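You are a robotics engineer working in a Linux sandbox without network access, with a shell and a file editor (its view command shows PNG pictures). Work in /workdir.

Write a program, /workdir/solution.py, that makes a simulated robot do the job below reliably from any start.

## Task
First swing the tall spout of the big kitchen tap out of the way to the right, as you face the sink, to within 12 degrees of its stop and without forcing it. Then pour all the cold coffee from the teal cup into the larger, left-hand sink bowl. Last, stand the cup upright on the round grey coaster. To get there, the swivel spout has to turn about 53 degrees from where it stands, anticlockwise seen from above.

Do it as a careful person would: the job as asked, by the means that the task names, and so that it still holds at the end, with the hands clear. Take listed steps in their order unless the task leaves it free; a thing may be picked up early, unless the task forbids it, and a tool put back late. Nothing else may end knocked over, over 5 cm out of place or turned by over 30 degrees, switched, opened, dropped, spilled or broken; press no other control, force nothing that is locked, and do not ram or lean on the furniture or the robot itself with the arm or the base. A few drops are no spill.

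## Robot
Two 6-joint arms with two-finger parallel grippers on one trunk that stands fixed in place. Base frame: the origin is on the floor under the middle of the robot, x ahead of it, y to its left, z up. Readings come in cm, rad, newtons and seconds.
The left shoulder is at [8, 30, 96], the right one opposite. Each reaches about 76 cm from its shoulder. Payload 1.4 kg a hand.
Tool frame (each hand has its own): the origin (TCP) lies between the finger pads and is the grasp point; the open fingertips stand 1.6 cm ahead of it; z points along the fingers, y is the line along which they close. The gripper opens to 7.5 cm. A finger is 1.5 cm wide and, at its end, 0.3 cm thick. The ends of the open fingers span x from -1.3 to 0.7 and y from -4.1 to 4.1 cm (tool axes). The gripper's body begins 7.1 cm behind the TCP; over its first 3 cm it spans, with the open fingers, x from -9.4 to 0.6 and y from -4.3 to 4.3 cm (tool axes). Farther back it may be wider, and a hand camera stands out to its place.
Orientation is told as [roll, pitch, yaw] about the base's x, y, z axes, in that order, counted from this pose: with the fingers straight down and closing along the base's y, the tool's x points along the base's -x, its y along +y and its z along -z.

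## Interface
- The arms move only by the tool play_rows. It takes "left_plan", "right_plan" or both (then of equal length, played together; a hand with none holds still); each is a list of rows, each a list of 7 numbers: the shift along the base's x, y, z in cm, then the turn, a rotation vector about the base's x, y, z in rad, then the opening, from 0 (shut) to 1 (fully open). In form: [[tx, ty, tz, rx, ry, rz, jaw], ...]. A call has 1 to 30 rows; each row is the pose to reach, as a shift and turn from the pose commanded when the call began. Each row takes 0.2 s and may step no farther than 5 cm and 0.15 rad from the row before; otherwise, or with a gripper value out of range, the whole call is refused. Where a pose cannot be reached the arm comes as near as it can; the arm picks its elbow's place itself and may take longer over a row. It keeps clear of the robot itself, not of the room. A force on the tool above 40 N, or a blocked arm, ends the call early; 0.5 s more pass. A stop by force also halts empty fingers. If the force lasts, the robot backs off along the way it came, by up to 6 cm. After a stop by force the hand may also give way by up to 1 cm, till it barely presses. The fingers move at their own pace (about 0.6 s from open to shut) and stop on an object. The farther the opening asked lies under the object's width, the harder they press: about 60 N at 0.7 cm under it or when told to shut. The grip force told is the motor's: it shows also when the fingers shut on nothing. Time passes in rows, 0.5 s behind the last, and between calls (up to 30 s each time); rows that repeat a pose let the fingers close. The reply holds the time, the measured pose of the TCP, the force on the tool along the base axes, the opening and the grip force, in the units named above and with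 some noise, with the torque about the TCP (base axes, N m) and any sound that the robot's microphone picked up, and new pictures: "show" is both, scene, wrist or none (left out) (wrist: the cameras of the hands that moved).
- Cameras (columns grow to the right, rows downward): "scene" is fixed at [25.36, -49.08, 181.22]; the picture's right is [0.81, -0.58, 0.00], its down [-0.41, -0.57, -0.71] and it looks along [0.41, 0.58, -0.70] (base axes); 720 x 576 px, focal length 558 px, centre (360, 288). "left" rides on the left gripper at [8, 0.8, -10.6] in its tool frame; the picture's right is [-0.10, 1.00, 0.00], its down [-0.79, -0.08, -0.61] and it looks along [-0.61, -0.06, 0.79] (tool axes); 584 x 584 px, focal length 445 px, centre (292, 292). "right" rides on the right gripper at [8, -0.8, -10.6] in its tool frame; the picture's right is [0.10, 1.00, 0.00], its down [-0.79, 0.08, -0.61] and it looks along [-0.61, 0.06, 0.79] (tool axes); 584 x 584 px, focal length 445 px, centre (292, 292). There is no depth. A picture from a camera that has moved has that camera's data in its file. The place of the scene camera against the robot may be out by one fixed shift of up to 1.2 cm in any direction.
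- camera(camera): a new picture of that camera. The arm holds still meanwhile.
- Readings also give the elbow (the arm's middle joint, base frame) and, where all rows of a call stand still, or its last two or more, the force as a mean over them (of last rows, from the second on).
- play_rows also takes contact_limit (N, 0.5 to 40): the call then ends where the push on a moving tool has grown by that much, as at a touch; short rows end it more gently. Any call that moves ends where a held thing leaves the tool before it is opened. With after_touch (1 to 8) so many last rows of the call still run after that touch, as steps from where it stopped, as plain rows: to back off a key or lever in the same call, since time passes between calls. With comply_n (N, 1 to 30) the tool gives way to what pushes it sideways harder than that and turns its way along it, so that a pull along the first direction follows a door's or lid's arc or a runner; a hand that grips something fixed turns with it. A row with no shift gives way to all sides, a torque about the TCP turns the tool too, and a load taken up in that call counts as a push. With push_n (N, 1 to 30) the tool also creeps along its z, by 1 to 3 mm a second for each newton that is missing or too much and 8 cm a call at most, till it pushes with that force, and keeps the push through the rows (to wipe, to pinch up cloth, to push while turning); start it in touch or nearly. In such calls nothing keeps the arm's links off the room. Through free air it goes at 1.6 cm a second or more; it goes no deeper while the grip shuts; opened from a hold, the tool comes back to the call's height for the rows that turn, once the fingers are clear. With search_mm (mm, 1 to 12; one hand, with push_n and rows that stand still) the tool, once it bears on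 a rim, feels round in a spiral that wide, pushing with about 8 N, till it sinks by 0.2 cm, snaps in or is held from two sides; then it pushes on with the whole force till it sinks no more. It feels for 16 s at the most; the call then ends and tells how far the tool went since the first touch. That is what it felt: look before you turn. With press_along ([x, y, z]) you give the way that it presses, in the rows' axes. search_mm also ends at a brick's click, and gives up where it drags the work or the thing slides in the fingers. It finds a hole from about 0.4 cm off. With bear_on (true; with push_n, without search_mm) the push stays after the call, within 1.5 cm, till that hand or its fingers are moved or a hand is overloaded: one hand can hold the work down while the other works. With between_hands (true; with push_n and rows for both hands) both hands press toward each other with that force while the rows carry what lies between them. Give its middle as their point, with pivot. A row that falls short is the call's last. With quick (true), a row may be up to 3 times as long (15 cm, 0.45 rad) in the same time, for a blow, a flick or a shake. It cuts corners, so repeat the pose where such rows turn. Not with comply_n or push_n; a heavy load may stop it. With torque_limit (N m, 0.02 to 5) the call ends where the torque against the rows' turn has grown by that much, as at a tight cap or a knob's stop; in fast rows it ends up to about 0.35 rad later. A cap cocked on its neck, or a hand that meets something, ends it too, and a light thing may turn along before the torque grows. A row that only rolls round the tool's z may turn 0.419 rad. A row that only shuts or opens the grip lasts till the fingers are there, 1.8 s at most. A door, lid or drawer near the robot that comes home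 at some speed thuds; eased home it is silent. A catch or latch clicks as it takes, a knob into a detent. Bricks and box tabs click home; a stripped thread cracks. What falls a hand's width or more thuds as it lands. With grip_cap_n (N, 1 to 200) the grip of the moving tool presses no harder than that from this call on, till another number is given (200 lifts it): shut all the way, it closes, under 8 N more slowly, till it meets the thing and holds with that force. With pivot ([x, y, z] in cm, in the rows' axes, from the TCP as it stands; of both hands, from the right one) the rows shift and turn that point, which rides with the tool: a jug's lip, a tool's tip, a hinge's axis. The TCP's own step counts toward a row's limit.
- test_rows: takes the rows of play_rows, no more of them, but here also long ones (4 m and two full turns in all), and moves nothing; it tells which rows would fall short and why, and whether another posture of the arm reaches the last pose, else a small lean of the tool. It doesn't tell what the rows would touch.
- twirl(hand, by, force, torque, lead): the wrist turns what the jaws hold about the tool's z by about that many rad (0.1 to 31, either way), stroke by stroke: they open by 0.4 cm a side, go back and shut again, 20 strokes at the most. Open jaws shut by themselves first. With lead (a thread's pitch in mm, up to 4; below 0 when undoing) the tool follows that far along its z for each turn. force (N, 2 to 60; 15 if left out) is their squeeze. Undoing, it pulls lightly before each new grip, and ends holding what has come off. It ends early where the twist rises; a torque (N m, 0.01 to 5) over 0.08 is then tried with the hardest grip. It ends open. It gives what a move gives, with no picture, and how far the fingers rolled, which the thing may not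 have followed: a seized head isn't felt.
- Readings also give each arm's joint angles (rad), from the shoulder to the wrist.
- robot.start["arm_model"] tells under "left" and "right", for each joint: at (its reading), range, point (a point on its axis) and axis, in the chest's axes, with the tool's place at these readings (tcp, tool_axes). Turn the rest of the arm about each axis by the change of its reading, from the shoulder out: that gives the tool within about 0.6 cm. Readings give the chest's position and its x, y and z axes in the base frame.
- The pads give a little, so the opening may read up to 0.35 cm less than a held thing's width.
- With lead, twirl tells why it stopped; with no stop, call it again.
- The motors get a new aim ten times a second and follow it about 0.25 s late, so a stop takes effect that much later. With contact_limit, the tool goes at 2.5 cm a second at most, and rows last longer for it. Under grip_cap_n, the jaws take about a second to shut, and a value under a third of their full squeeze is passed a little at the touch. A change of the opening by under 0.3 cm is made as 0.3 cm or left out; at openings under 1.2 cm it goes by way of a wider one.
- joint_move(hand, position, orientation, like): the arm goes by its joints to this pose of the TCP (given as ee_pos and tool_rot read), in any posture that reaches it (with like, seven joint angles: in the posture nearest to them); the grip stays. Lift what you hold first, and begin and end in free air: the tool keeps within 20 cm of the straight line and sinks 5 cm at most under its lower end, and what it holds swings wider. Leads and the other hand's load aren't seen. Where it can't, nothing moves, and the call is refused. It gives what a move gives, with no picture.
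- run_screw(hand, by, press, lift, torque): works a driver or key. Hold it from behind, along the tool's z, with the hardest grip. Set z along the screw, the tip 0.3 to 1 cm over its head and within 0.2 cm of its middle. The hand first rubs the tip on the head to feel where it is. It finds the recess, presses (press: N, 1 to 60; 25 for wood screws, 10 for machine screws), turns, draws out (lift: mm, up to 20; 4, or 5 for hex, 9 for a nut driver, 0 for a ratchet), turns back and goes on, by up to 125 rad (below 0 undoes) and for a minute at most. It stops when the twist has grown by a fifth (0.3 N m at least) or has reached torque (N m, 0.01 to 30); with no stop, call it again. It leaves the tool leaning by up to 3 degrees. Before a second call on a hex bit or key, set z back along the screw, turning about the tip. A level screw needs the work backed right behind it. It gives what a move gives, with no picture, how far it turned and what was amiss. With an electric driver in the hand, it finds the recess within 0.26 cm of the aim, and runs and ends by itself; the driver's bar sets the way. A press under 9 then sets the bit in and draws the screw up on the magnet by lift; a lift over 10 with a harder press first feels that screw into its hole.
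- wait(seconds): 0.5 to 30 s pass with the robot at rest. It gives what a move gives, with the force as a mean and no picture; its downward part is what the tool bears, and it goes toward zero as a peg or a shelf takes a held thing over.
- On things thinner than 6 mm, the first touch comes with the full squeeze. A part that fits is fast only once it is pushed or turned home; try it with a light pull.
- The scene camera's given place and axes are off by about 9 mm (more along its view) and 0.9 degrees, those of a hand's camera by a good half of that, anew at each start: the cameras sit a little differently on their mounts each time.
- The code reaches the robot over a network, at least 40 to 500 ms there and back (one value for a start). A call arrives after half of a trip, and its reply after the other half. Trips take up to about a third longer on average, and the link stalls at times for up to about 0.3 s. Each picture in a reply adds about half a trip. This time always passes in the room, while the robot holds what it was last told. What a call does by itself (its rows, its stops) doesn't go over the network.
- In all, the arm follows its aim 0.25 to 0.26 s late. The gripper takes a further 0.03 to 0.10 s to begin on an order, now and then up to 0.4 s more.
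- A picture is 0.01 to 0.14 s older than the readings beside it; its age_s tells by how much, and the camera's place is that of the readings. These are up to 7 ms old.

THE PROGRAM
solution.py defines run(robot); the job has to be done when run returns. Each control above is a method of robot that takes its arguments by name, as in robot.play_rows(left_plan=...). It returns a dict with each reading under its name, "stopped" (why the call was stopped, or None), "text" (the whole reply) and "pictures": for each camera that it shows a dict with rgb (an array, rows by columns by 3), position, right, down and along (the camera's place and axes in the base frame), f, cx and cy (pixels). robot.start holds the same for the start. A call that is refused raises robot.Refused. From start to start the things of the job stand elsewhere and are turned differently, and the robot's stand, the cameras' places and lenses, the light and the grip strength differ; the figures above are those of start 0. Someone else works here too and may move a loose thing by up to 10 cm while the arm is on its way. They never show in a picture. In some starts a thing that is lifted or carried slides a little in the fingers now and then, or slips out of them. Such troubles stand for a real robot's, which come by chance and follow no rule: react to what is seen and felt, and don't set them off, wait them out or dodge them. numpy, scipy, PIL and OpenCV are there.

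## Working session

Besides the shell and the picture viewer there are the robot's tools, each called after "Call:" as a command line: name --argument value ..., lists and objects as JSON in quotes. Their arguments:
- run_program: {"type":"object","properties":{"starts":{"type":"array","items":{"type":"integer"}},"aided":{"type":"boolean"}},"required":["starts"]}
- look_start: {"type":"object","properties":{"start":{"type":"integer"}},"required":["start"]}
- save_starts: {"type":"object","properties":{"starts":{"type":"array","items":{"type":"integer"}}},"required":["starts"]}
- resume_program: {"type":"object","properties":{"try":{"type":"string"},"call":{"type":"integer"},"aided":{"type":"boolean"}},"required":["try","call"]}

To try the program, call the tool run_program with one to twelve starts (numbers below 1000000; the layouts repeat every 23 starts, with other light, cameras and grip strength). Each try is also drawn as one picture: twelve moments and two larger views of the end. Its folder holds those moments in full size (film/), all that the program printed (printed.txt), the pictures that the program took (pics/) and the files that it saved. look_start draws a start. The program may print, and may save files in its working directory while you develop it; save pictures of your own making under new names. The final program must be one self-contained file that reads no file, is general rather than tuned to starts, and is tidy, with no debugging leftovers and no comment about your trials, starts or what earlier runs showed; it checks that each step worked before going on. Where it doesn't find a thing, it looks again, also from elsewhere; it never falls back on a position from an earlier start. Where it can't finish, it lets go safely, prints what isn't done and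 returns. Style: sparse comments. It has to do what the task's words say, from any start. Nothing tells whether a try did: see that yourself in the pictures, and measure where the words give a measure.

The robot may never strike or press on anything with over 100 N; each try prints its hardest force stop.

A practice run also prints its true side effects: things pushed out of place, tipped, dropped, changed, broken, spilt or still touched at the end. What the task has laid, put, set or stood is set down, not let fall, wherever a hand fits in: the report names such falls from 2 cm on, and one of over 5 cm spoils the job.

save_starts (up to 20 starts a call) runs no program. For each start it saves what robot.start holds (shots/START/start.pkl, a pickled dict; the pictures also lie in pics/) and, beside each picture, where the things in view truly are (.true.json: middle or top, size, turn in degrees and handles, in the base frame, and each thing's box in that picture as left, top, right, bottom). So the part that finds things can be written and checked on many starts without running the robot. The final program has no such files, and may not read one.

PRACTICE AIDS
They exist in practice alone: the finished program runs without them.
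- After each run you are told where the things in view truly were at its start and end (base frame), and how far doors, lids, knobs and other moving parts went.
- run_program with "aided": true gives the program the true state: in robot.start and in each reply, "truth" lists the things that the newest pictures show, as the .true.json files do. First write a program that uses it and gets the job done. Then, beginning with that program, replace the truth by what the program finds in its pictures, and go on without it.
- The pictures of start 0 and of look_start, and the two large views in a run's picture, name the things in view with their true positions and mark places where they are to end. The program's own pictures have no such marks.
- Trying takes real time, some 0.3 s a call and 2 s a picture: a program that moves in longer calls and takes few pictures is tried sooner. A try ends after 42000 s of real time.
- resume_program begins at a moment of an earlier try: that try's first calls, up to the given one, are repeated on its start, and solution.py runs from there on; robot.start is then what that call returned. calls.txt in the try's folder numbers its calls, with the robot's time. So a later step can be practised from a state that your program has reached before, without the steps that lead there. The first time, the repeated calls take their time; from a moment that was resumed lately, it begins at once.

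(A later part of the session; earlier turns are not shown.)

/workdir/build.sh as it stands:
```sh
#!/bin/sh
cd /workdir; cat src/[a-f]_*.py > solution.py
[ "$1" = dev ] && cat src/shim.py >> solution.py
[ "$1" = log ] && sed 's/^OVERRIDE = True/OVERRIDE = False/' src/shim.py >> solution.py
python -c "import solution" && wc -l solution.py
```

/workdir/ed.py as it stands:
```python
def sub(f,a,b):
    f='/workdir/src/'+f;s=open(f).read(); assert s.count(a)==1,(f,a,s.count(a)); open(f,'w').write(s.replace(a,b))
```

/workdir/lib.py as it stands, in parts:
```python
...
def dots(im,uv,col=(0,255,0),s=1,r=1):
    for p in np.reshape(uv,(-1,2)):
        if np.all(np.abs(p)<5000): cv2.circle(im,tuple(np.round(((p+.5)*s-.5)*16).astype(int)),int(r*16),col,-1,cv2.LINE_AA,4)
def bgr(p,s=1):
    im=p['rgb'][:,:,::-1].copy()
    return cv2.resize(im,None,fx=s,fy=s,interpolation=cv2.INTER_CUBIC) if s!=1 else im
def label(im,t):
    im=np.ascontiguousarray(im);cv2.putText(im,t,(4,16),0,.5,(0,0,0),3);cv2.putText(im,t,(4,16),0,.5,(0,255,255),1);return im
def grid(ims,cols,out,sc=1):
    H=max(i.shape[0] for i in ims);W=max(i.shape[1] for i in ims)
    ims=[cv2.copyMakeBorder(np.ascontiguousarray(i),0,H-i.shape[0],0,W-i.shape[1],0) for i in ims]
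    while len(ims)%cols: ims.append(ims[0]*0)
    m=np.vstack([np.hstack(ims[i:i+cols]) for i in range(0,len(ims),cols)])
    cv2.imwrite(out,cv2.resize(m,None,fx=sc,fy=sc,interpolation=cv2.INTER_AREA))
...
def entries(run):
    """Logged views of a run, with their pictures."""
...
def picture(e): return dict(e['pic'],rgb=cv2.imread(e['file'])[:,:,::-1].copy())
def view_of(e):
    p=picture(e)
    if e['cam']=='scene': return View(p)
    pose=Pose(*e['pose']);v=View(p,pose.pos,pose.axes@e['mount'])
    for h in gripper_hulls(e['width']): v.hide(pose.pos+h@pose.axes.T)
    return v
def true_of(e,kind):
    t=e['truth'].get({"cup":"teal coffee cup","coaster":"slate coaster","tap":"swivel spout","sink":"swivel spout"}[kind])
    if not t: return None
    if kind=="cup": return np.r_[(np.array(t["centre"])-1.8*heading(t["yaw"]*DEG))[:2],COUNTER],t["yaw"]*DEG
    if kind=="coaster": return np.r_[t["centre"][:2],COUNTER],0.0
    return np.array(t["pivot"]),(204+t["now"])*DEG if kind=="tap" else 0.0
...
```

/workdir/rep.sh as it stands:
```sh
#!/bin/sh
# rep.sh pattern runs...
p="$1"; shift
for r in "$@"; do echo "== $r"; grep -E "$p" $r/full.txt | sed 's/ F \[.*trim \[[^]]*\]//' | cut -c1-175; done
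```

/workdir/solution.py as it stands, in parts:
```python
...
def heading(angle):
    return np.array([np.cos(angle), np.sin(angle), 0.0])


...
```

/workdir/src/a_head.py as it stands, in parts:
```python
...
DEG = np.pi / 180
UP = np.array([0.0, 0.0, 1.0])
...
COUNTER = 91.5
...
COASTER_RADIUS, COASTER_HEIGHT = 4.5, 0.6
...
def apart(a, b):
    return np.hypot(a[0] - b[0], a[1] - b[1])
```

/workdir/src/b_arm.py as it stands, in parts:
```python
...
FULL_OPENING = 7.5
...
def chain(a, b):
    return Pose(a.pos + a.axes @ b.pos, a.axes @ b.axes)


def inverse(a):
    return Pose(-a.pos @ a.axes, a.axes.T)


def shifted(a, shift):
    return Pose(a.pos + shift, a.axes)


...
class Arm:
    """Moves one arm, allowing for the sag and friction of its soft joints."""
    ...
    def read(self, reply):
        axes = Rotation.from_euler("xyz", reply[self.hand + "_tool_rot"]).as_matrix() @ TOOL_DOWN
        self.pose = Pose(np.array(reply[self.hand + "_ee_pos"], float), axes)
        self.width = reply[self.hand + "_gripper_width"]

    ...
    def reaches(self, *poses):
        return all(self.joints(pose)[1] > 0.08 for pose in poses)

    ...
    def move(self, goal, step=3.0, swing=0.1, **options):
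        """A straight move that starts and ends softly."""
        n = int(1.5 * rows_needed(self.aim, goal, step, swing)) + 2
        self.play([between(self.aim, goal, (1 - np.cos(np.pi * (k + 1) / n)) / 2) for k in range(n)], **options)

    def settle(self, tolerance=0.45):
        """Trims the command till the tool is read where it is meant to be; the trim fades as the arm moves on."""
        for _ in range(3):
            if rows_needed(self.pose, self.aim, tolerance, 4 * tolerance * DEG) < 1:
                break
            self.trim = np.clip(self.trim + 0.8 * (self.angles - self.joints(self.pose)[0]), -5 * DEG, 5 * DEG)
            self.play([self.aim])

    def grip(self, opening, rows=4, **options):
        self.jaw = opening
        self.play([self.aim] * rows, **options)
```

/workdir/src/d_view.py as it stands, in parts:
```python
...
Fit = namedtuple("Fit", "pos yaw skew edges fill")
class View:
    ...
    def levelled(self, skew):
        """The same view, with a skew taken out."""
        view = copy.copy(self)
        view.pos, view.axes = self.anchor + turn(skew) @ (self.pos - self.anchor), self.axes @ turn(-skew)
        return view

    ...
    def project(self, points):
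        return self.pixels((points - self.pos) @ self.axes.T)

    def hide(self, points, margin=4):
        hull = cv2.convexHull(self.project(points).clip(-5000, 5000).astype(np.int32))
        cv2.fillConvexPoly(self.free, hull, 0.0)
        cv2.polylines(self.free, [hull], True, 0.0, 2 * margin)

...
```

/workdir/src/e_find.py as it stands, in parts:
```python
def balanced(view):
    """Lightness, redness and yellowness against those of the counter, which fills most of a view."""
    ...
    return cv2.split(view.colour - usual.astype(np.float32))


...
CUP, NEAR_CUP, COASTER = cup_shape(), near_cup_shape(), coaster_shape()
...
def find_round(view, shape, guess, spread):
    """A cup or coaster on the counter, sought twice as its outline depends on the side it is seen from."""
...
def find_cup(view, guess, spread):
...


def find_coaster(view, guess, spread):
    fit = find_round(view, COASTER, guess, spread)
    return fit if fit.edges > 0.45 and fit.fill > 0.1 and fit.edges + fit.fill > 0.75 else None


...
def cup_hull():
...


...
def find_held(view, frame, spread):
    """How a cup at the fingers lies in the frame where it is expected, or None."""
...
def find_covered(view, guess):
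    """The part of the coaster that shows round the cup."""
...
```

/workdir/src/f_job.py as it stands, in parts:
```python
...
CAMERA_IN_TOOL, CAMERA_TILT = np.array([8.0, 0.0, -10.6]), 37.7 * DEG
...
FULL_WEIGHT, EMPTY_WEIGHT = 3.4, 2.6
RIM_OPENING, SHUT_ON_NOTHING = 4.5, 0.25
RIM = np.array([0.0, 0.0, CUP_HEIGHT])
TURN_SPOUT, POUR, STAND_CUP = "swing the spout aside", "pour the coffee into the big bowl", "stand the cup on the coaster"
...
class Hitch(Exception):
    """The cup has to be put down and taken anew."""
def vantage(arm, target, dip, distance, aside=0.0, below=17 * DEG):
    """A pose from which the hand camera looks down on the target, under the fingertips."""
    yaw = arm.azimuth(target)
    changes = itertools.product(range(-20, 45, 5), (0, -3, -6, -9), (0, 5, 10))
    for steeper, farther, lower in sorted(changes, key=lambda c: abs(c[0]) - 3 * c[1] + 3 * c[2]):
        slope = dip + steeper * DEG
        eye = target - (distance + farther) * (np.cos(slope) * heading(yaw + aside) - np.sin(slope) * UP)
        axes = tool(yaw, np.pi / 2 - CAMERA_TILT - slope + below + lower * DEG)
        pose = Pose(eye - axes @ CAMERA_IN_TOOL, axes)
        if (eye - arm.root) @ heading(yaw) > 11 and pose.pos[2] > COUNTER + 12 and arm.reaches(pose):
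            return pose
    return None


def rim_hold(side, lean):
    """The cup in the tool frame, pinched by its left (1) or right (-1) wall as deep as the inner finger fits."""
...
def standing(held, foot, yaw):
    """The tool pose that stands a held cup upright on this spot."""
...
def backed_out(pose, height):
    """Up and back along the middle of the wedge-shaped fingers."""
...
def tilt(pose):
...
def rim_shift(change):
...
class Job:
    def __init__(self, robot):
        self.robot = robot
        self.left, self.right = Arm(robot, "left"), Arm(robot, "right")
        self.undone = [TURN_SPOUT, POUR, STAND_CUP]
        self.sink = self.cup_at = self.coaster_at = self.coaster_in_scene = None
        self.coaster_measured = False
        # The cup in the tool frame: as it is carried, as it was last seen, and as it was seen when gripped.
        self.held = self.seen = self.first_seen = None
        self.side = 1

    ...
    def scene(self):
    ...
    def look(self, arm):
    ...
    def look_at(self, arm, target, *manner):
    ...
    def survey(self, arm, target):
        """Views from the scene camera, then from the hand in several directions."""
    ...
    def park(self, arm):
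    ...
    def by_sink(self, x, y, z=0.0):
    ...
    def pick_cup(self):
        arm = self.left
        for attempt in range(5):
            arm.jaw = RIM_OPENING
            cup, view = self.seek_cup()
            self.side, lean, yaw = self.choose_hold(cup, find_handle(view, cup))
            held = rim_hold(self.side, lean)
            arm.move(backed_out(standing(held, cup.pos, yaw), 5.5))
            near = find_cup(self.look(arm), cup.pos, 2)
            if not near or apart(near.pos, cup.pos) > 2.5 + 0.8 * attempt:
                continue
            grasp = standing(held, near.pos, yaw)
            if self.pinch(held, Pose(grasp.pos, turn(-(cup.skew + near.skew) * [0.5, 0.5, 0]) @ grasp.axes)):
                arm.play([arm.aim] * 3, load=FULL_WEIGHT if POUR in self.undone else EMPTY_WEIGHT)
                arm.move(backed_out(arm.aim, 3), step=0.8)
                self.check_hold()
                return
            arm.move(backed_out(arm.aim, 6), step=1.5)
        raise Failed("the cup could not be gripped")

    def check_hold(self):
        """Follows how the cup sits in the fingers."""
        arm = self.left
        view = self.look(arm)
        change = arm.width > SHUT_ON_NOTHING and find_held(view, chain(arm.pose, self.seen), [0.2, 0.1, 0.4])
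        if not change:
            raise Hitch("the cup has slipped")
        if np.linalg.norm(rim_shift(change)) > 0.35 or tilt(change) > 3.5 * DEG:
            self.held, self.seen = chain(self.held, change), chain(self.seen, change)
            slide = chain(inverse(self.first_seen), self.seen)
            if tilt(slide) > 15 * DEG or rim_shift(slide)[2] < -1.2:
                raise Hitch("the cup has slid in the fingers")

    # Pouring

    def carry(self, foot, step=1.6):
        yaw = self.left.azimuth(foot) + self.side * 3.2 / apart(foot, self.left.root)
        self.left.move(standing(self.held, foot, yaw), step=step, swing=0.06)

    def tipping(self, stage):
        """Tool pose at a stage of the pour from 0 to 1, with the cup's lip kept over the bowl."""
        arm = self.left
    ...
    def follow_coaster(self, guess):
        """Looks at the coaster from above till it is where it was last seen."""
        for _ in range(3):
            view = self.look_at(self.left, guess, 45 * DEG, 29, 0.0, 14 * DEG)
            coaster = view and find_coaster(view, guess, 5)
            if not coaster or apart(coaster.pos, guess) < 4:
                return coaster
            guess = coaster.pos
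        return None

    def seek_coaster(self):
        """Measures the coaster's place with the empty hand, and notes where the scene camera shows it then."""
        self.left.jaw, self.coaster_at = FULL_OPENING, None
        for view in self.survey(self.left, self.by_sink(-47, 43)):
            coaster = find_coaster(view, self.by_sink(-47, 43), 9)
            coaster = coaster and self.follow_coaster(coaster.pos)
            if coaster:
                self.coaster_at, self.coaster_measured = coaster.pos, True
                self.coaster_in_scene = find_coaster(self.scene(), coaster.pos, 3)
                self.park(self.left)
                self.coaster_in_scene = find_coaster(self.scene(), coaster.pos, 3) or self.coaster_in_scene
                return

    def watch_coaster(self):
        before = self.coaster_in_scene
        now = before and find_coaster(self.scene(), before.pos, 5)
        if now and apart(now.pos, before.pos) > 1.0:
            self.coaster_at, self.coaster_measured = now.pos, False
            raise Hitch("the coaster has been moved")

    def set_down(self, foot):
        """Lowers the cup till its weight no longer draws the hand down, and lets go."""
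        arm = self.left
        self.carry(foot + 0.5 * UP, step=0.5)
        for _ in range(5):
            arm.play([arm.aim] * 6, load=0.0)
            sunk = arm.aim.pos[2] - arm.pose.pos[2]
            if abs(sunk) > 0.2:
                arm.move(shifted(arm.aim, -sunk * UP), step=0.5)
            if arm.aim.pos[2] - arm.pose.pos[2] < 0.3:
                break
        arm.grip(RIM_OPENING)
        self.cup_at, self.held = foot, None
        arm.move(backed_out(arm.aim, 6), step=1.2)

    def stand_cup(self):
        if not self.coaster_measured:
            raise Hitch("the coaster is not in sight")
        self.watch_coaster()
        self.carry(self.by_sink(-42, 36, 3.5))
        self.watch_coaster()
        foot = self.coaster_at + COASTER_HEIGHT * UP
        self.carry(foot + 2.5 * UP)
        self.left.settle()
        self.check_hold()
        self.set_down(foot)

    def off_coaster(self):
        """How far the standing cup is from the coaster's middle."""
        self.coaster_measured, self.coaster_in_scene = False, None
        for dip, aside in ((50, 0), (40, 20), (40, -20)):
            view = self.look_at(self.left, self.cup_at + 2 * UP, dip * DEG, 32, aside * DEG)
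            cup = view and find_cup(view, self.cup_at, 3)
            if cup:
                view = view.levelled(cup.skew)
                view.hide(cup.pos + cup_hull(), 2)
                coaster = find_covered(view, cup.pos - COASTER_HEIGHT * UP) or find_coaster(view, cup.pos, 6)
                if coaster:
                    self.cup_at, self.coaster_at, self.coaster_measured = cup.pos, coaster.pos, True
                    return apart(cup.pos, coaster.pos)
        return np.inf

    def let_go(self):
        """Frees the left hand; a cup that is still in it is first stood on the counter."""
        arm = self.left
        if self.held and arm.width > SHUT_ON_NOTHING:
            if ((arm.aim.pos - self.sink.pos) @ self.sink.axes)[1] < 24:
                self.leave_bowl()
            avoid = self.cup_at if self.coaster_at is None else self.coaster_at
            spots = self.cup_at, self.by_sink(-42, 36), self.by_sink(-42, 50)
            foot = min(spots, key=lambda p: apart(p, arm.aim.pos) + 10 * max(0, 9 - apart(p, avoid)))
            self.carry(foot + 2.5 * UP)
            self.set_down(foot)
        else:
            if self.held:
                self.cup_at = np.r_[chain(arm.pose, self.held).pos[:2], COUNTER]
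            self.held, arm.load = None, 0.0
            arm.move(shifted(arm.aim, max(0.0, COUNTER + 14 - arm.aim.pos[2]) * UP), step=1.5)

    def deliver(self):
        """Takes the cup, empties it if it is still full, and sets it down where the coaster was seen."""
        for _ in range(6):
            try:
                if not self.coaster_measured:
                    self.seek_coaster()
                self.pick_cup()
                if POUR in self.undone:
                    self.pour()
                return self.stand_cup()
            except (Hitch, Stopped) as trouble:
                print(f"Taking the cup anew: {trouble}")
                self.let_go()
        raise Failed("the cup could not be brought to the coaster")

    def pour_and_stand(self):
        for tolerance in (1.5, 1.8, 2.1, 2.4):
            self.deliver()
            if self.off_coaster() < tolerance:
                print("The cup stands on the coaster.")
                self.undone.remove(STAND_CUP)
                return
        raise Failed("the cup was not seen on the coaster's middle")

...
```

```bash
cd /workdir && ./rep.sh 'FIT (cup|co|mount)|true cup|set_down/grip' runs/011_start49 | sed 's/ edges.*ERR/ ERR/; s/yaw [-0-9.]* //; s/\[9[0-9.]*, 1[0-9.]*\]//'; python - <<'E'
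from lib import *
ims=[]
for r in ('runs/011_start48','runs/011_start49','runs/010_start19','runs/011_start54'):
    L=[e for e in entries(r) if e['cam']=='scene' and any(c[0]=='coaster' for c in e['calls'])]
    for e in (L[0],L[-1]):
        v=view_of(e);c=v.project(true_of(e,'coaster')[0]).astype(int)
        im=bgr(picture(e),3)
        for k in e['calls']: dots(im,k[5],(0,255,0) if k[4] else (0,0,255),s=3,r=1.3)
        im=cv2.getRectSubPix(im,(480,480),(float(c[0]*3),float(c[1]*3)))
        ims.append(label(im,e['name']+' %.2f %.2f'%k[3][3:5]))
grid(ims,4,'v/a.png',0.7)
E
```

```text
== runs/011_start49
FIT mount right [ 0.5   0.14 -0.57] edges 0.78
FIT mount left [-0.26  0.2   0.16] edges 0.70
FIT coaster #22 scene ok pos [57.93 32.23 91.37] skew [0.5 0.  0.1] ERR [10.23 -2.07 -0.13]
FIT coaster #24 left NONE pos [45.56 33.84 91.33] skew [ 0.1 -0.2  0. ] ERR [-2.14 -0.46 -0.17]
FIT coaster #26 left ok pos [48.27 32.92 90.45] skew [ 1.1 -7.2 -0.2] ERR [ 0.57 -1.38 -1.05]
FIT coaster #28 left ok pos [47.88 33.3  90.35] skew [ 1.8 -6.8 -0. ] ERR [ 0.18 -1.   -1.15]
FIT coaster #29 scene ok pos [45.29 34.95 91.48] skew [ 0.2 -0.2 -0.2] ERR [-2.41  0.65 -0.02]
FIT coaster #31 scene ok pos [45.29 34.99 91.48] skew [ 0.2 -0.3 -0.2] ERR [-2.41  0.69 -0.02]
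FIT cup #32 scene ok pos [57.28 18.91 91.71] skew [-0.3  0.1 -0. ] ERR [-3.03 -0.87  0.21]
FIT cup #34 left ok pos [59.04 19.04 90.01] skew [-0.7 -3.6 -0.5] ERR [-1.27 -0.74 -1.49]
FIT cup #36 left ok pos [61.4  20.61 89.64] skew [-2.2 -6.7  0.2] ERR [ 1.09  0.83 -1.86]
FIT cup #38 left ok pos [59.22 19.46 90.05] skew [-0.8 -3.5 -0.3] ERR [-1.09 -0.32 -1.45]
FIT cup #40 left ok pos [61.74 20.65 89.53] skew [-1.7 -6.2  0.3] ERR [ 1.43  0.86 -1.97]
   true cup [60.8, 21.6, 99.0] tilt 8  w 0.84 thought 6 off [-0.36  0.71 -1.09]
   true cup [50.8, -2.4, 100.1] tilt 4  w 0.84 thought 2 off [ 1.06  1.58 -0.57]
   true cup [61.9, -6.7, 106.0] tilt 115  w 0.78 thought 108 off [ 3.19  0.1  -2.03]
   true cup [52.9, 6.2, 100.4] tilt 6  w 0.78 thought 0 off [ 0.46  1.78 -0.87]
FIT coaster #62 scene NONE pos [44.62 45.33 91.74] skew [-0.9 -0.1 -0. ] ERR [-3.08 11.03  0.24]
   true cup [54.7, 19.3, 99.8] tilt 6  w 0.78 thought 1 off [ 0.06  1.15 -0.99]
FIT coaster #64 scene NONE pos [49.46 35.94 91.41] skew [0.2 0.1 0.1] ERR [ 1.76  1.64 -0.09]
   true cup [49.0, 34.4, 98.5] tilt 6  w 0.78 thought 1 off [-0.31  0.17 -1.05]
   69 t139 stand_cup/set_down/grip left [48.9 30.1 97.3] err [-0.14 -0.17  0.12] [-0.5 -0.3  0.1] w 4.48 
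FIT cup #72 left ok pos [47.84 30.99 90.87] skew [-0.3 -4.6  0.1] ERR [-0.55 -1.67 -0.63]
FIT covered #72 left ok pos [47.06 32.31 90.25] skew [-0.3 -0.2 -0.2] ERR [-0.64 -1.99 -1.25]
FIT cup #74 left ok pos [47.58 31.33 90.89] skew [ 0.7 -3.8 -0.1] ERR [-0.82 -1.33 -0.61]
FIT cup #76 left ok pos [49.41 32.85 90.18] skew [-0.5 -6.4  0.2] ERR [ 1.01  0.18 -1.32]
   true cup [48.9, 33.6, 99.5] tilt 3  w 1.12 thought 5 off [ 0.21  0.44 -1.37]
   true cup [48.5, 32.7, 99.2] tilt 11  w 1.0 thought 0 off [ 0.04  0.34 -1.7 ]
   93 t179 stand_cup/set_down/grip left [48.  29.1 97.3] err [-0.22  0.01 -0.37] [0.1 0.8 0.2] w 4.5 
FIT cup #96 left ok pos [46.55 30.51 90.95] skew [-0.9 -4.4  0.6] ERR [-0.54 -1.68 -0.55]
FIT covered #96 left ok pos [46.29 31.96 90.33] skew [-0.3 -0.1 -0.2] ERR [-1.41 -2.34 -1.17]
```

View /workdir/v/a.png

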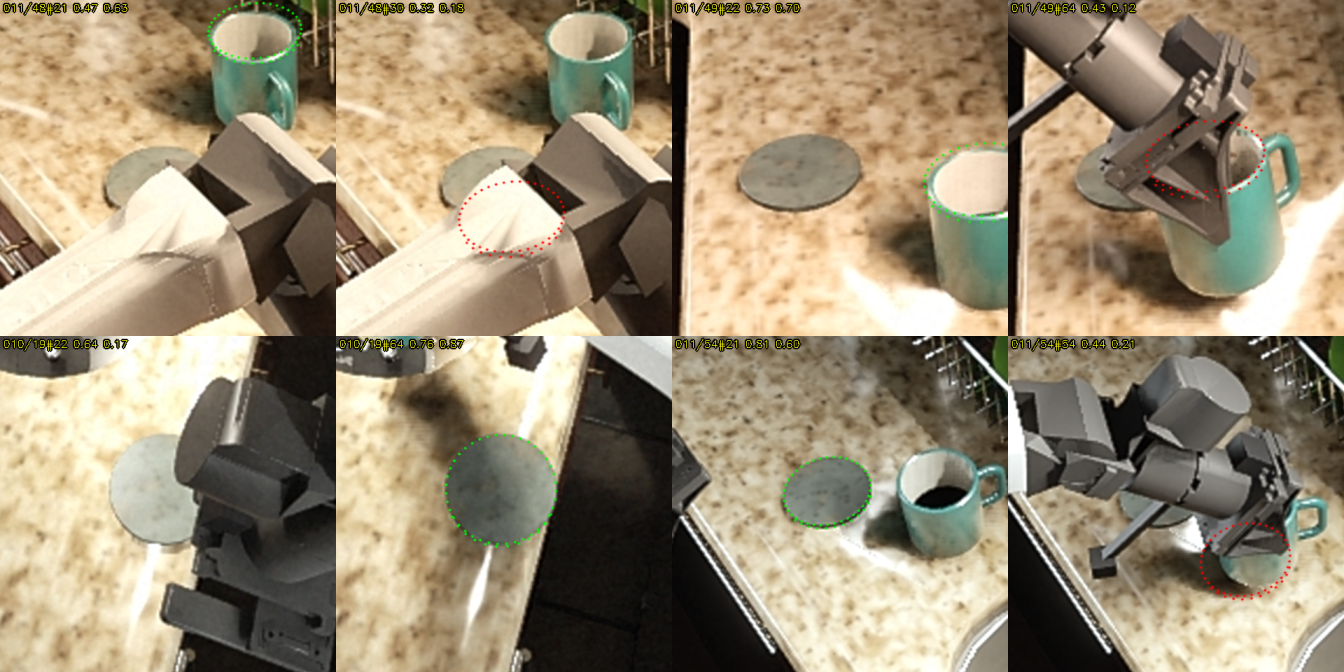

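```bash
cd /workdir && python - <<'E'
from ed import sub
F='f_job.py'
s=open('src/'+F).read()
a=s.index('    def check_hold'); b=s.index('    # Pouring')
s=s[:a]+'''    def follow_hold(self):
        """Looks how the cup sits in the fingers now."""
        arm = self.left
        view = self.look(arm)
        change = arm.width > SHUT_ON_NOTHING and find_held(view, chain(arm.pose, self.seen), [0.2, 0.1, 0.4])
        if not change:
            raise Hitch("the cup has slipped")
        if np.linalg.norm(rim_shift(change)) > 0.35 or tilt(change) > 3.5 * DEG:
            self.held, self.seen = chain(self.held, change), chain(self.seen, change)

    def check_hold(self):
        self.follow_hold()
        slide = chain(inverse(self.first_seen), self.seen)
        if tilt(slide) > 15 * DEG or rim_shift(slide)[2] < -1.2:
            raise Hitch("the cup has slid in the fingers")

'''+s[b:]
a=s.index('    def seek_coaster'); b=s.index('    def set_down')
s=s[:a]+'''    def seek_coaster(self):
        self.left.jaw, self.coaster_at = FULL_OPENING, None
        for view in self.survey(self.left, self.by_sink(-47, 43)):
            coaster = find_coaster(view, self.by_sink(-47, 43), 9)
            coaster = coaster and self.follow_coaster(coaster.pos)
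            if coaster:
                self.coaster_at, self.coaster_measured = coaster.pos, True
                return

    def coaster_in_scene(self):
        """Where the scene camera shows the coaster, unless the arm hides it."""
        coaster = self.coaster_measured and find_coaster(self.scene(), self.coaster_at, 5)
        return coaster if coaster and coaster.edges > 0.55 else None

    def check_coaster(self):
        now = self.coaster_noted and self.coaster_in_scene()
        if now and apart(now.pos, self.coaster_noted.pos) > 1.3:
            self.coaster_at, self.coaster_measured = self.coaster_at + now.pos - self.coaster_noted.pos, False
        self.coaster_noted = None
        if not self.coaster_measured:
            raise Hitch("the coaster has to be found again")

'''+s[b:]
a=s.index('    def stand_cup'); b=s.index('    def let_go')
s=s[:a]+'''    def stand_cup(self):
        self.check_coaster()
        self.follow_hold()
        foot = self.coaster_at + COASTER_HEIGHT * UP
        self.carry(foot + 2.5 * UP)
        self.left.settle()
        self.follow_hold()
        self.set_down(foot)

    def off_coaster(self):
        """How far the standing cup is from the coaster's middle; the next aim is shifted by that much."""
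        for dip, aside in ((50, 0), (40, 20), (40, -20)):
            view = self.look_at(self.left, self.cup_at + 2 * UP, dip * DEG, 32, aside * DEG)
            cup = view and find_cup(view, self.cup_at, 3)
            if cup:
                view = view.levelled(cup.skew)
                view.hide(cup.pos + cup_hull(), 2)
                coaster = find_covered(view, cup.pos - COASTER_HEIGHT * UP) or find_coaster(view, cup.pos, 6)
                if coaster:
                    self.coaster_at = self.coaster_at + (coaster.pos - cup.pos) * [1, 1, 0]
                    return apart(cup.pos, coaster.pos)
        self.coaster_measured = False
        return np.inf

'''+s[b:]
open('src/'+F,'w').write(s)
sub(F,'''self.coaster_at = self.coaster_in_scene = None
''','''self.coaster_at = self.coaster_noted = None
''')
sub(F,'''        self.check_hold()
        tipped =''','''        self.follow_hold()
        tipped =''')
sub(F,'''guess, 45 * DEG, 29, 0.0, 14 * DEG)''','''guess, 58 * DEG, 27, 0.0, 12 * DEG)''')
sub(F,'''        for _ in range(6):
            try:
                if not self.coaster_measured:
                    self.seek_coaster()
''','''        for _ in range(10):
            try:
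                if not self.coaster_measured:
                    self.seek_coaster()
''')
sub(F,'''        for tolerance in (1.5, 1.8, 2.1, 2.4):
''','''        self.seek_coaster()
        self.coaster_noted = self.coaster_in_scene()
        if not self.coaster_noted:
            self.park(self.left)
            self.coaster_noted = self.coaster_in_scene()
        for tolerance in (1.4, 1.7, 2.0, 2.3):
''')
sub('e_find.py','''    fit = find_round(view, COASTER, guess, spread)
''','''    view = copy.copy(view)
    view.free = view.free * (cv2.erode(balanced(view)[1], np.ones((5, 5))) > -0.45)
    fit = find_round(view, COASTER, guess, spread)
''')
E
cat > t11.py <<'E'
from lib import *
from multiprocessing import Pool
def old(view,guess,spread):
    fit = find_round(view, COASTER, guess, spread)
    return fit if fit.edges > 0.45 and fit.fill > 0.1 and fit.edges + fit.fill > 0.75 else None
def job(r):
    out=[]
    for e in entries(r):
        for c in e['calls']:
            if c[0]=='coaster' and not (e['held'] and e['cam']=='left'):
                t=true_of(e,'coaster')[0];f=Fit(*c[3]);g=find_coaster(view_of(e),*c[1])
                d=lambda f:'%.2f/%.2f err %.1f'%(f.edges,f.fill,apart(f.pos,t)) if f else 'none'
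                bad=not(c[4] and g and apart(f.pos,t)<5 and apart(g.pos,t)<5 and abs(g.edges-f.edges)<.07)
                out.append((bad,'%s %s old %s new %s'%(e['name'],e['cam'],d(f if c[4] else None),d(g))))
    return out
if __name__=='__main__':
    R=[r for r in sorted(glob.glob('runs/0[01][0-9]_start*')) if int(r[5:8])>=10]
    o=sum(Pool(2).map(job,R),[])
    print(len(o));print('\n'.join(t for b,t in o if b))
E
time python t11.py
```

```text
91
010/11#22 scene old 0.74/0.75 err 5.2 new 0.74/0.74 err 5.2
010/19#22 scene old 0.64/0.17 err 23.7 new none
011/46#55 scene old none new none
011/48#21 scene old 0.47/0.63 err 19.7 new none
011/48#23 left old none new none
011/48#28 scene old none new none
011/48#30 scene old none new none
011/49#22 scene old 0.73/0.70 err 10.4 new 0.84/0.76 err 3.0
011/49#24 left old none new none
011/49#62 scene old none new none
011/49#64 scene old none new none
011/54#52 scene old none new none
011/54#54 scene old none new none
011/55#25 scene old none new none
011/58#52 scene old none new none
011/58#54 scene old none new 0.45/0.56 err 1.4
real	0m15.517s
user	0m29.858s
sys	0m0.491s
```

```bash
cd /workdir && python - <<'E'
from ed import sub
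F='f_job.py'
sub(F,'''            try:
                if not self.coaster_measured:
''','''            try:
                self.let_go()
                if not self.coaster_measured:
''')
sub(F,'''                print(f"Taking the cup anew: {trouble}")
                self.let_go()
''','''                print(f"Taking the cup anew: {trouble}")
''')
E
sed -n '/# Taking the cup/,$p' src/f_job.py
```

```text
    # Taking the cup

    def follow_cup(self, guess):
        """Looks at the cup from above till it is where it was last seen."""
        for _ in range(3):
            view = self.look_at(self.left, guess + RIM / 2, 50 * DEG, 31)
            cup = view and find_cup(view, guess, 5)
            if not cup or apart(cup.pos, guess) < 5:
                return cup and (cup, view)
            guess = cup.pos
        return None

    def seek_cup(self):
        seen = self.cup_at is not None and self.follow_cup(self.cup_at)
        for view in () if seen else self.survey(self.left, self.by_sink(-42, 43)):
            cup = find_cup(view, self.by_sink(-42, 43), 12)
            seen = cup and self.follow_cup(cup.pos)
            if seen:
                break
        if not seen:
            raise Failed("the cup was not found standing on the counter")
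        self.cup_at = seen[0].pos
        return seen

    def choose_hold(self, cup, handle):
        """Side, lean and yaw of a pinch that keeps the handle away from the fingers and from the lip."""
        options = []
        for side in (1, -1):
            for lean in np.array([45, 50, 55, 60]) * DEG:
                for offset in np.arange(-30, 31, 5) * DEG:
                    yaw = self.left.azimuth(cup.pos) + offset
                    grasp = standing(rim_hold(side, lean), cup.pos, yaw)
                    gap = abs(wrap(handle - yaw - side * np.pi / 2))
                    if gap > 55 * DEG and self.left.reaches(grasp, shifted(grasp, 4 * UP)):
                        cost = abs(offset) + 4 * lean + 2 * max(0, gap - 150 * DEG) + 0.5 * max(0, 80 * DEG - gap)
                        options.append((cost, side, lean, yaw))
        if not options:
            raise Failed("the cup is out of reach")
        return min(options)[1:]

    def pinch(self, held, grasp):
        """Brings the fingers down round the cup's wall and shuts them, if the cup is seen there."""
        arm = self.left
        arm.move(backed_out(grasp, 4))
        arm.settle()
        arm.move(grasp, step=1.0)
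        for _ in range(2):
            offset = find_held(self.look(arm), chain(arm.pose, held), [0.5, 0.5, 0.7])
            if not offset or np.linalg.norm(rim_shift(offset)) > 2.5:
                return False
            if abs(rim_shift(offset)[2]) < 0.4:
                break
            arm.move(shifted(arm.aim, rim_shift(offset) * UP), step=1.0)
        arm.grip(0.0)
        gripped = SHUT_ON_NOTHING < arm.width < 2.4
        offset = gripped and find_held(self.look(arm), chain(arm.pose, held), [0.25, 0.15, 0.5])
        if not offset:
            arm.grip(RIM_OPENING)
            return False
        self.held = chain(held, Pose(rim_shift(offset), np.eye(3)))
        self.seen = self.first_seen = chain(held, offset)
        arm.load_at = self.held.pos + 4 * self.held.axes[:, 2]
        return True

    def pick_cup(self):
        arm = self.left
        for attempt in range(5):
            arm.jaw = RIM_OPENING
            cup, view = self.seek_cup()
            self.side, lean, yaw = self.choose_hold(cup, find_handle(view, cup))
            held = rim_hold(self.side, lean)
            arm.move(backed_out(standing(held, cup.pos, yaw), 5.5))
            near = find_cup(self.look(arm), cup.pos, 2)
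            if not near or apart(near.pos, cup.pos) > 2.5 + 0.8 * attempt:
                continue
            grasp = standing(held, near.pos, yaw)
            if self.pinch(held, Pose(grasp.pos, turn(-(cup.skew + near.skew) * [0.5, 0.5, 0]) @ grasp.axes)):
                arm.play([arm.aim] * 3, load=FULL_WEIGHT if POUR in self.undone else EMPTY_WEIGHT)
                arm.move(backed_out(arm.aim, 3), step=0.8)
                self.check_hold()
                return
            arm.move(backed_out(arm.aim, 6), step=1.5)
        raise Failed("the cup could not be gripped")

    def follow_hold(self):
        """Looks how the cup sits in the fingers now."""
        arm = self.left
        view = self.look(arm)
        change = arm.width > SHUT_ON_NOTHING and find_held(view, chain(arm.pose, self.seen), [0.2, 0.1, 0.4])
        if not change:
            raise Hitch("the cup has slipped")
        if np.linalg.norm(rim_shift(change)) > 0.35 or tilt(change) > 3.5 * DEG:
            self.held, self.seen = chain(self.held, change), chain(self.seen, change)

    def check_hold(self):
        self.follow_hold()
        slide = chain(inverse(self.first_seen), self.seen)
        if tilt(slide) > 15 * DEG or rim_shift(slide)[2] < -1.2:
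            raise Hitch("the cup has slid in the fingers")

    # Pouring

    def carry(self, foot, step=1.6):
        yaw = self.left.azimuth(foot) + self.side * 3.2 / apart(foot, self.left.root)
        self.left.move(standing(self.held, foot, yaw), step=step, swing=0.06)

    def tipping(self, stage):
        """Tool pose at a stage of the pour from 0 to 1, with the cup's lip kept over the bowl."""
        arm = self.left
        bowl = self.by_sink(*BOWL_FROM_TAP)
        lean = np.arctan2(-self.held.axes[0, 2], -self.held.axes[2, 2])
        axes = tool(0.0, lean + (100 * DEG - lean) * stage, self.side * 1.92 * stage)
        to_lip = axes @ (self.held.pos + self.held.axes @ [0, -self.side * CUP_RADIUS, CUP_HEIGHT])
        to_wrist = axes @ WRIST_IN_TOOL - to_lip
        for reach in min(np.clip(apart(bowl, arm.root), 58, 65), 57 + 20 * stage) - np.arange(0, 5, 0.25):
            lip = arm.root + reach * heading(arm.azimuth(bowl))
            lip[2] = COUNTER + 12.5 - 4.5 * stage
            swing = about("z", arm.azimuth(lip) + np.arcsin(to_wrist[1] / reach))
            pose = Pose(lip - swing @ to_lip, swing @ axes)
            if arm.reaches(pose):
                break
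        return pose

    def leave_bowl(self):
        stage = tilt(chain(self.left.aim, self.held)) / (110 * DEG)
        if stage > 0.1:
            self.left.play([self.tipping(s) for s in np.linspace(min(stage, 1), 0, 24)])
        self.carry(self.by_sink(-44, 24, 4))

    def pour(self):
        arm = self.left
        x, y, _ = (chain(arm.aim, self.held).pos - self.sink.pos) @ self.sink.axes
        for y in (y, 24):
            self.carry(self.by_sink(min(x, -41), y, 3.5))
        arm.move(self.tipping(0), step=1.6, swing=0.06)
        self.check_hold()
        arm.play([self.tipping(s) for s in np.linspace(0, 0.35, 12)])
        arm.play([self.tipping(s) for s in np.linspace(0.35, 1, 28)], load=EMPTY_WEIGHT)
        arm.play([arm.aim] * 12)
        self.follow_hold()
        tipped = tilt(chain(arm.pose, self.held))
        if tipped < 98 * DEG:
            raise Hitch("the cup did not tip far enough")
        print(f"The cup has been tipped by about {tipped / DEG:.0f} degrees over the big bowl.")
        self.undone.remove(POUR)
        self.leave_bowl()

    # Setting the cup down

    def follow_coaster(self, guess):
        """Looks at the coaster from above till it is where it was last seen."""
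        for _ in range(3):
            view = self.look_at(self.left, guess, 58 * DEG, 27, 0.0, 12 * DEG)
            coaster = view and find_coaster(view, guess, 5)
            if not coaster or apart(coaster.pos, guess) < 4:
                return coaster
            guess = coaster.pos
        return None

    def seek_coaster(self):
        self.left.jaw, self.coaster_at = FULL_OPENING, None
        for view in self.survey(self.left, self.by_sink(-47, 43)):
            coaster = find_coaster(view, self.by_sink(-47, 43), 9)
            coaster = coaster and self.follow_coaster(coaster.pos)
            if coaster:
                self.coaster_at, self.coaster_measured = coaster.pos, True
                return

    def coaster_in_scene(self):
        """Where the scene camera shows the coaster, unless the arm hides it."""
        coaster = self.coaster_measured and find_coaster(self.scene(), self.coaster_at, 5)
        return coaster if coaster and coaster.edges > 0.55 else None

    def check_coaster(self):
        now = self.coaster_noted and self.coaster_in_scene()
        if now and apart(now.pos, self.coaster_noted.pos) > 1.3:
            self.coaster_at, self.coaster_measured = self.coaster_at + now.pos - self.coaster_noted.pos, False
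        self.coaster_noted = None
        if not self.coaster_measured:
            raise Hitch("the coaster has to be found again")

    def set_down(self, foot):
        """Lowers the cup till its weight no longer draws the hand down, and lets go."""
        arm = self.left
        self.carry(foot + 0.5 * UP, step=0.5)
        for _ in range(5):
            arm.play([arm.aim] * 6, load=0.0)
            sunk = arm.aim.pos[2] - arm.pose.pos[2]
            if abs(sunk) > 0.2:
                arm.move(shifted(arm.aim, -sunk * UP), step=0.5)
            if arm.aim.pos[2] - arm.pose.pos[2] < 0.3:
                break
        arm.grip(RIM_OPENING)
        self.cup_at, self.held = foot, None
        arm.move(backed_out(arm.aim, 6), step=1.2)

    def stand_cup(self):
        self.check_coaster()
        self.follow_hold()
        foot = self.coaster_at + COASTER_HEIGHT * UP
        self.carry(foot + 2.5 * UP)
        self.left.settle()
        self.follow_hold()
        self.set_down(foot)

    def off_coaster(self):
        """How far the standing cup is from the coaster's middle; the next aim is shifted by that much."""
        for dip, aside in ((50, 0), (40, 20), (40, -20)):
            view = self.look_at(self.left, self.cup_at + 2 * UP, dip * DEG, 32, aside * DEG)
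            cup = view and find_cup(view, self.cup_at, 3)
            if cup:
                view = view.levelled(cup.skew)
                view.hide(cup.pos + cup_hull(), 2)
                coaster = find_covered(view, cup.pos - COASTER_HEIGHT * UP) or find_coaster(view, cup.pos, 6)
                if coaster:
                    self.coaster_at = self.coaster_at + (coaster.pos - cup.pos) * [1, 1, 0]
                    return apart(cup.pos, coaster.pos)
        self.coaster_measured = False
        return np.inf

    def let_go(self):
        """Frees the left hand; a cup that is still in it is first stood on the counter."""
        arm = self.left
        if self.held and arm.width > SHUT_ON_NOTHING:
            if ((arm.aim.pos - self.sink.pos) @ self.sink.axes)[1] < 24:
                self.leave_bowl()
            avoid = self.cup_at if self.coaster_at is None else self.coaster_at
            spots = self.cup_at, self.by_sink(-42, 36), self.by_sink(-42, 50)
            foot = min(spots, key=lambda p: apart(p, arm.aim.pos) + 10 * max(0, 9 - apart(p, avoid)))
            self.carry(foot + 2.5 * UP)
            self.set_down(foot)
        else:
            if self.held:
                self.cup_at = np.r_[chain(arm.pose, self.held).pos[:2], COUNTER]
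            self.held, arm.load = None, 0.0
            arm.move(shifted(arm.aim, max(0.0, COUNTER + 14 - arm.aim.pos[2]) * UP), step=1.5)

    def deliver(self):
        """Takes the cup, empties it if it is still full, and sets it down where the coaster was seen."""
        for _ in range(10):
            try:
                self.let_go()
                if not self.coaster_measured:
                    self.seek_coaster()
                self.pick_cup()
                if POUR in self.undone:
                    self.pour()
                return self.stand_cup()
            except (Hitch, Stopped) as trouble:
                print(f"Taking the cup anew: {trouble}")
        raise Failed("the cup could not be brought to the coaster")

    def pour_and_stand(self):
        self.seek_coaster()
        self.coaster_noted = self.coaster_in_scene()
        if not self.coaster_noted:
            self.park(self.left)
            self.coaster_noted = self.coaster_in_scene()
        for tolerance in (1.4, 1.7, 2.0, 2.3):
            self.deliver()
            if self.off_coaster() < tolerance:
                print("The cup stands on the coaster.")
                self.undone.remove(STAND_CUP)
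                return
        raise Failed("the cup was not seen on the coaster's middle")

    def work(self):
        for arm in (self.right, self.left):
            arm.jaw = FULL_OPENING
            self.park(arm)
            self.calibrate(arm)
        self.swing_spout()
        self.pour_and_stand()

    def withdraw(self):
        if self.held:
            self.let_go()
        for arm in (self.left, self.right):
            self.park(arm)


def run(robot):
    job = Job(robot)
    for part in (job.work, job.withdraw):
        try:
            part()
        except (Failed, Hitch, Stopped, robot.Refused) as trouble:
            print(f"Stopped: {trouble}")
    if job.undone:
        print("Not done: " + "; ".join(job.undone) + ".")
```

```bash
cd /workdir && python - <<'E'
from ed import sub
F='f_job.py'
sub(F,'4.5, 0.25\n','4.5, 0.12\n')
sub(F,'pose.pos[2] > COUNTER + 12 and','pose.pos[2] > COUNTER + 13 and')
sub(F,'''        for _ in range(10):
            try:
                self.let_go()
''','''        for attempt in range(10):
            try:
                if attempt:
                    self.let_go()
''')
sub(F,'''            self.held, arm.load = None, 0.0
            arm.move(shifted(arm.aim, max(0.0, COUNTER + 14 - arm.aim.pos[2]) * UP), step=1.5)
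''','''            else:
                arm.grip(RIM_OPENING)
            self.held, arm.load = None, 0.0
            arm.move(backed_out(arm.aim, max(0.0, COUNTER + 14 - arm.aim.pos[2])), step=1.5)
''')
E
cat > t12.py <<'E'
from lib import *
class R:
    start={'left_tool_rot':[0,0,0],'left_ee_pos':[30,30,88],'left_gripper_width':1}
arm=Arm(R,'left')
for lean in (15,20,25,30,35,45,50,55,60,65,70):
    held=rim_hold(1,lean*DEG)
    ok=[r for r in range(15,80) if arm.reaches(*[standing(held,np.r_[6+r,30,COUNTER+h],3.2/r) for h in (0,4)])]
    print(lean,ok[0],ok[-1])
for r in (24,28,32,38,45,52,58,64):
    for name,t,m in (('coaster',np.r_[6+r,30,COUNTER],(58*DEG,27,0,12*DEG)),('cup',np.r_[6+r,30,COUNTER+4.25],(50*DEG,31)),('check',np.r_[6+r,30,COUNTER+2.6],(50*DEG,32))):
        p=vantage(arm,t,*m)
        if p:
            eye=p.pos+p.axes@CAMERA_IN_TOOL;d=t-eye
            print(r,name,'tcp',(p.pos-t*[1,1,0]-COUNTER*UP)[[0,2]].round(1),'lean %.0f dip %.0f dist %.0f'%(np.arctan2(p.axes[0,2],-p.axes[2,2])/DEG,np.arctan2(-d[2],d[0])/DEG,np.linalg.norm(d)),end=' | ')
        else: print(r,name,None,end=' | ')
    print()
E
python t12.py
```

```text
15 15 42
20 15 46
25 15 48
30 15 51
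35 15 53
45 15 58
50 15 61
55 15 63
60 15 65
65 17 67
70 19 69
24 coaster None | 24 cup tcp [-2.2 14. ] lean 14 dip 55 dist 22 | 24 check tcp [-1.1 14.2] lean 14 dip 60 dist 23 | 
28 coaster tcp [-5.6 13.6] lean 16 dip 53 dist 27 | 28 cup tcp [-5. 16.] lean 19 dip 50 dist 25 | 28 check tcp [-5.7 15.2] lean 19 dip 50 dist 26 | 
32 coaster tcp [-5.6 13.6] lean 16 dip 53 dist 27 | 32 cup tcp [-8.1 17.7] lean 24 dip 45 dist 28 | 32 check tcp [-8.9 16.7] lean 24 dip 45 dist 29 | 
38 coaster tcp [-5.6 13.6] lean 16 dip 53 dist 27 | 38 cup tcp [-11.6  18.8] lean 29 dip 40 dist 31 | 38 check tcp [-11.   18.9] lean 24 dip 45 dist 32 | 
45 coaster tcp [-6.8 13.1] lean 21 dip 48 dist 27 | 45 cup tcp [-11.6  18.8] lean 29 dip 40 dist 31 | 45 check tcp [-11.   18.9] lean 24 dip 45 dist 32 | 
52 coaster tcp [-6.2 14.1] lean 26 dip 48 dist 27 | 52 cup tcp [-11.6  18.8] lean 29 dip 40 dist 31 | 52 check tcp [-12.3  17.8] lean 29 dip 40 dist 32 | 
58 coaster None | 58 cup tcp [-12.8  17.8] lean 34 dip 35 dist 31 | 58 check tcp [-13.6  16.7] lean 34 dip 35 dist 32 | 
64 coaster None | 64 cup tcp [-13.9  16.6] lean 39 dip 30 dist 31 | 64 check tcp [-14.8  15.5] lean 39 dip 30 dist 32 | 
```

```bash
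cd /workdir && python - <<'E'
from ed import sub
sub('f_job.py','range(-20, 45, 5), (0, -3, -6, -9)','range(-35, 45, 5), (0, -3, -6, -9)')
E
cat > src/faults.txt <<'E'


def _faults():
    state = {}
    fc, fu, cc = Job.follow_coaster, Job.follow_cup, Job.check_coaster

    def rng(self):
        if "r" not in state:
            state["r"] = np.random.default_rng(int(self.robot.start["pictures"]["scene"]["rgb"].sum()))
        return state["r"]

    def follow_coaster(self, guess):
        c = fc(self, guess)
        if c and "coaster" not in state:
            r = rng(self)
            d = r.uniform(2.5, 7) * heading(r.uniform(-1.7, 1.7))
            state["coaster"] = 1
            print("FAULT coaster aim", d.round(1))
            c = c._replace(pos=c.pos + d)
        return c

    def follow_cup(self, guess):
        c = fu(self, guess)
        if c and "cup" not in state:
            r = rng(self)
            d = r.uniform(3, 9) * heading(r.uniform(1.4, 4.9))
            state["cup"] = 1
            print("FAULT cup aim", d.round(1))
            c = c[0]._replace(pos=c[0].pos + d), c[1]
        return c

    def check_coaster(self):
        if self.coaster_noted and rng(self).random() < 0.3:
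            print("FAULT scene")
            self.coaster_noted = self.coaster_noted._replace(pos=self.coaster_noted.pos + [2, 0, 0])
        cc(self)
    Job.follow_coaster, Job.follow_cup, Job.check_coaster = follow_coaster, follow_cup, check_coaster


_faults()
E
./build.sh log && cat src/faults.txt >> solution.py
```

```text
1198 solution.py
```

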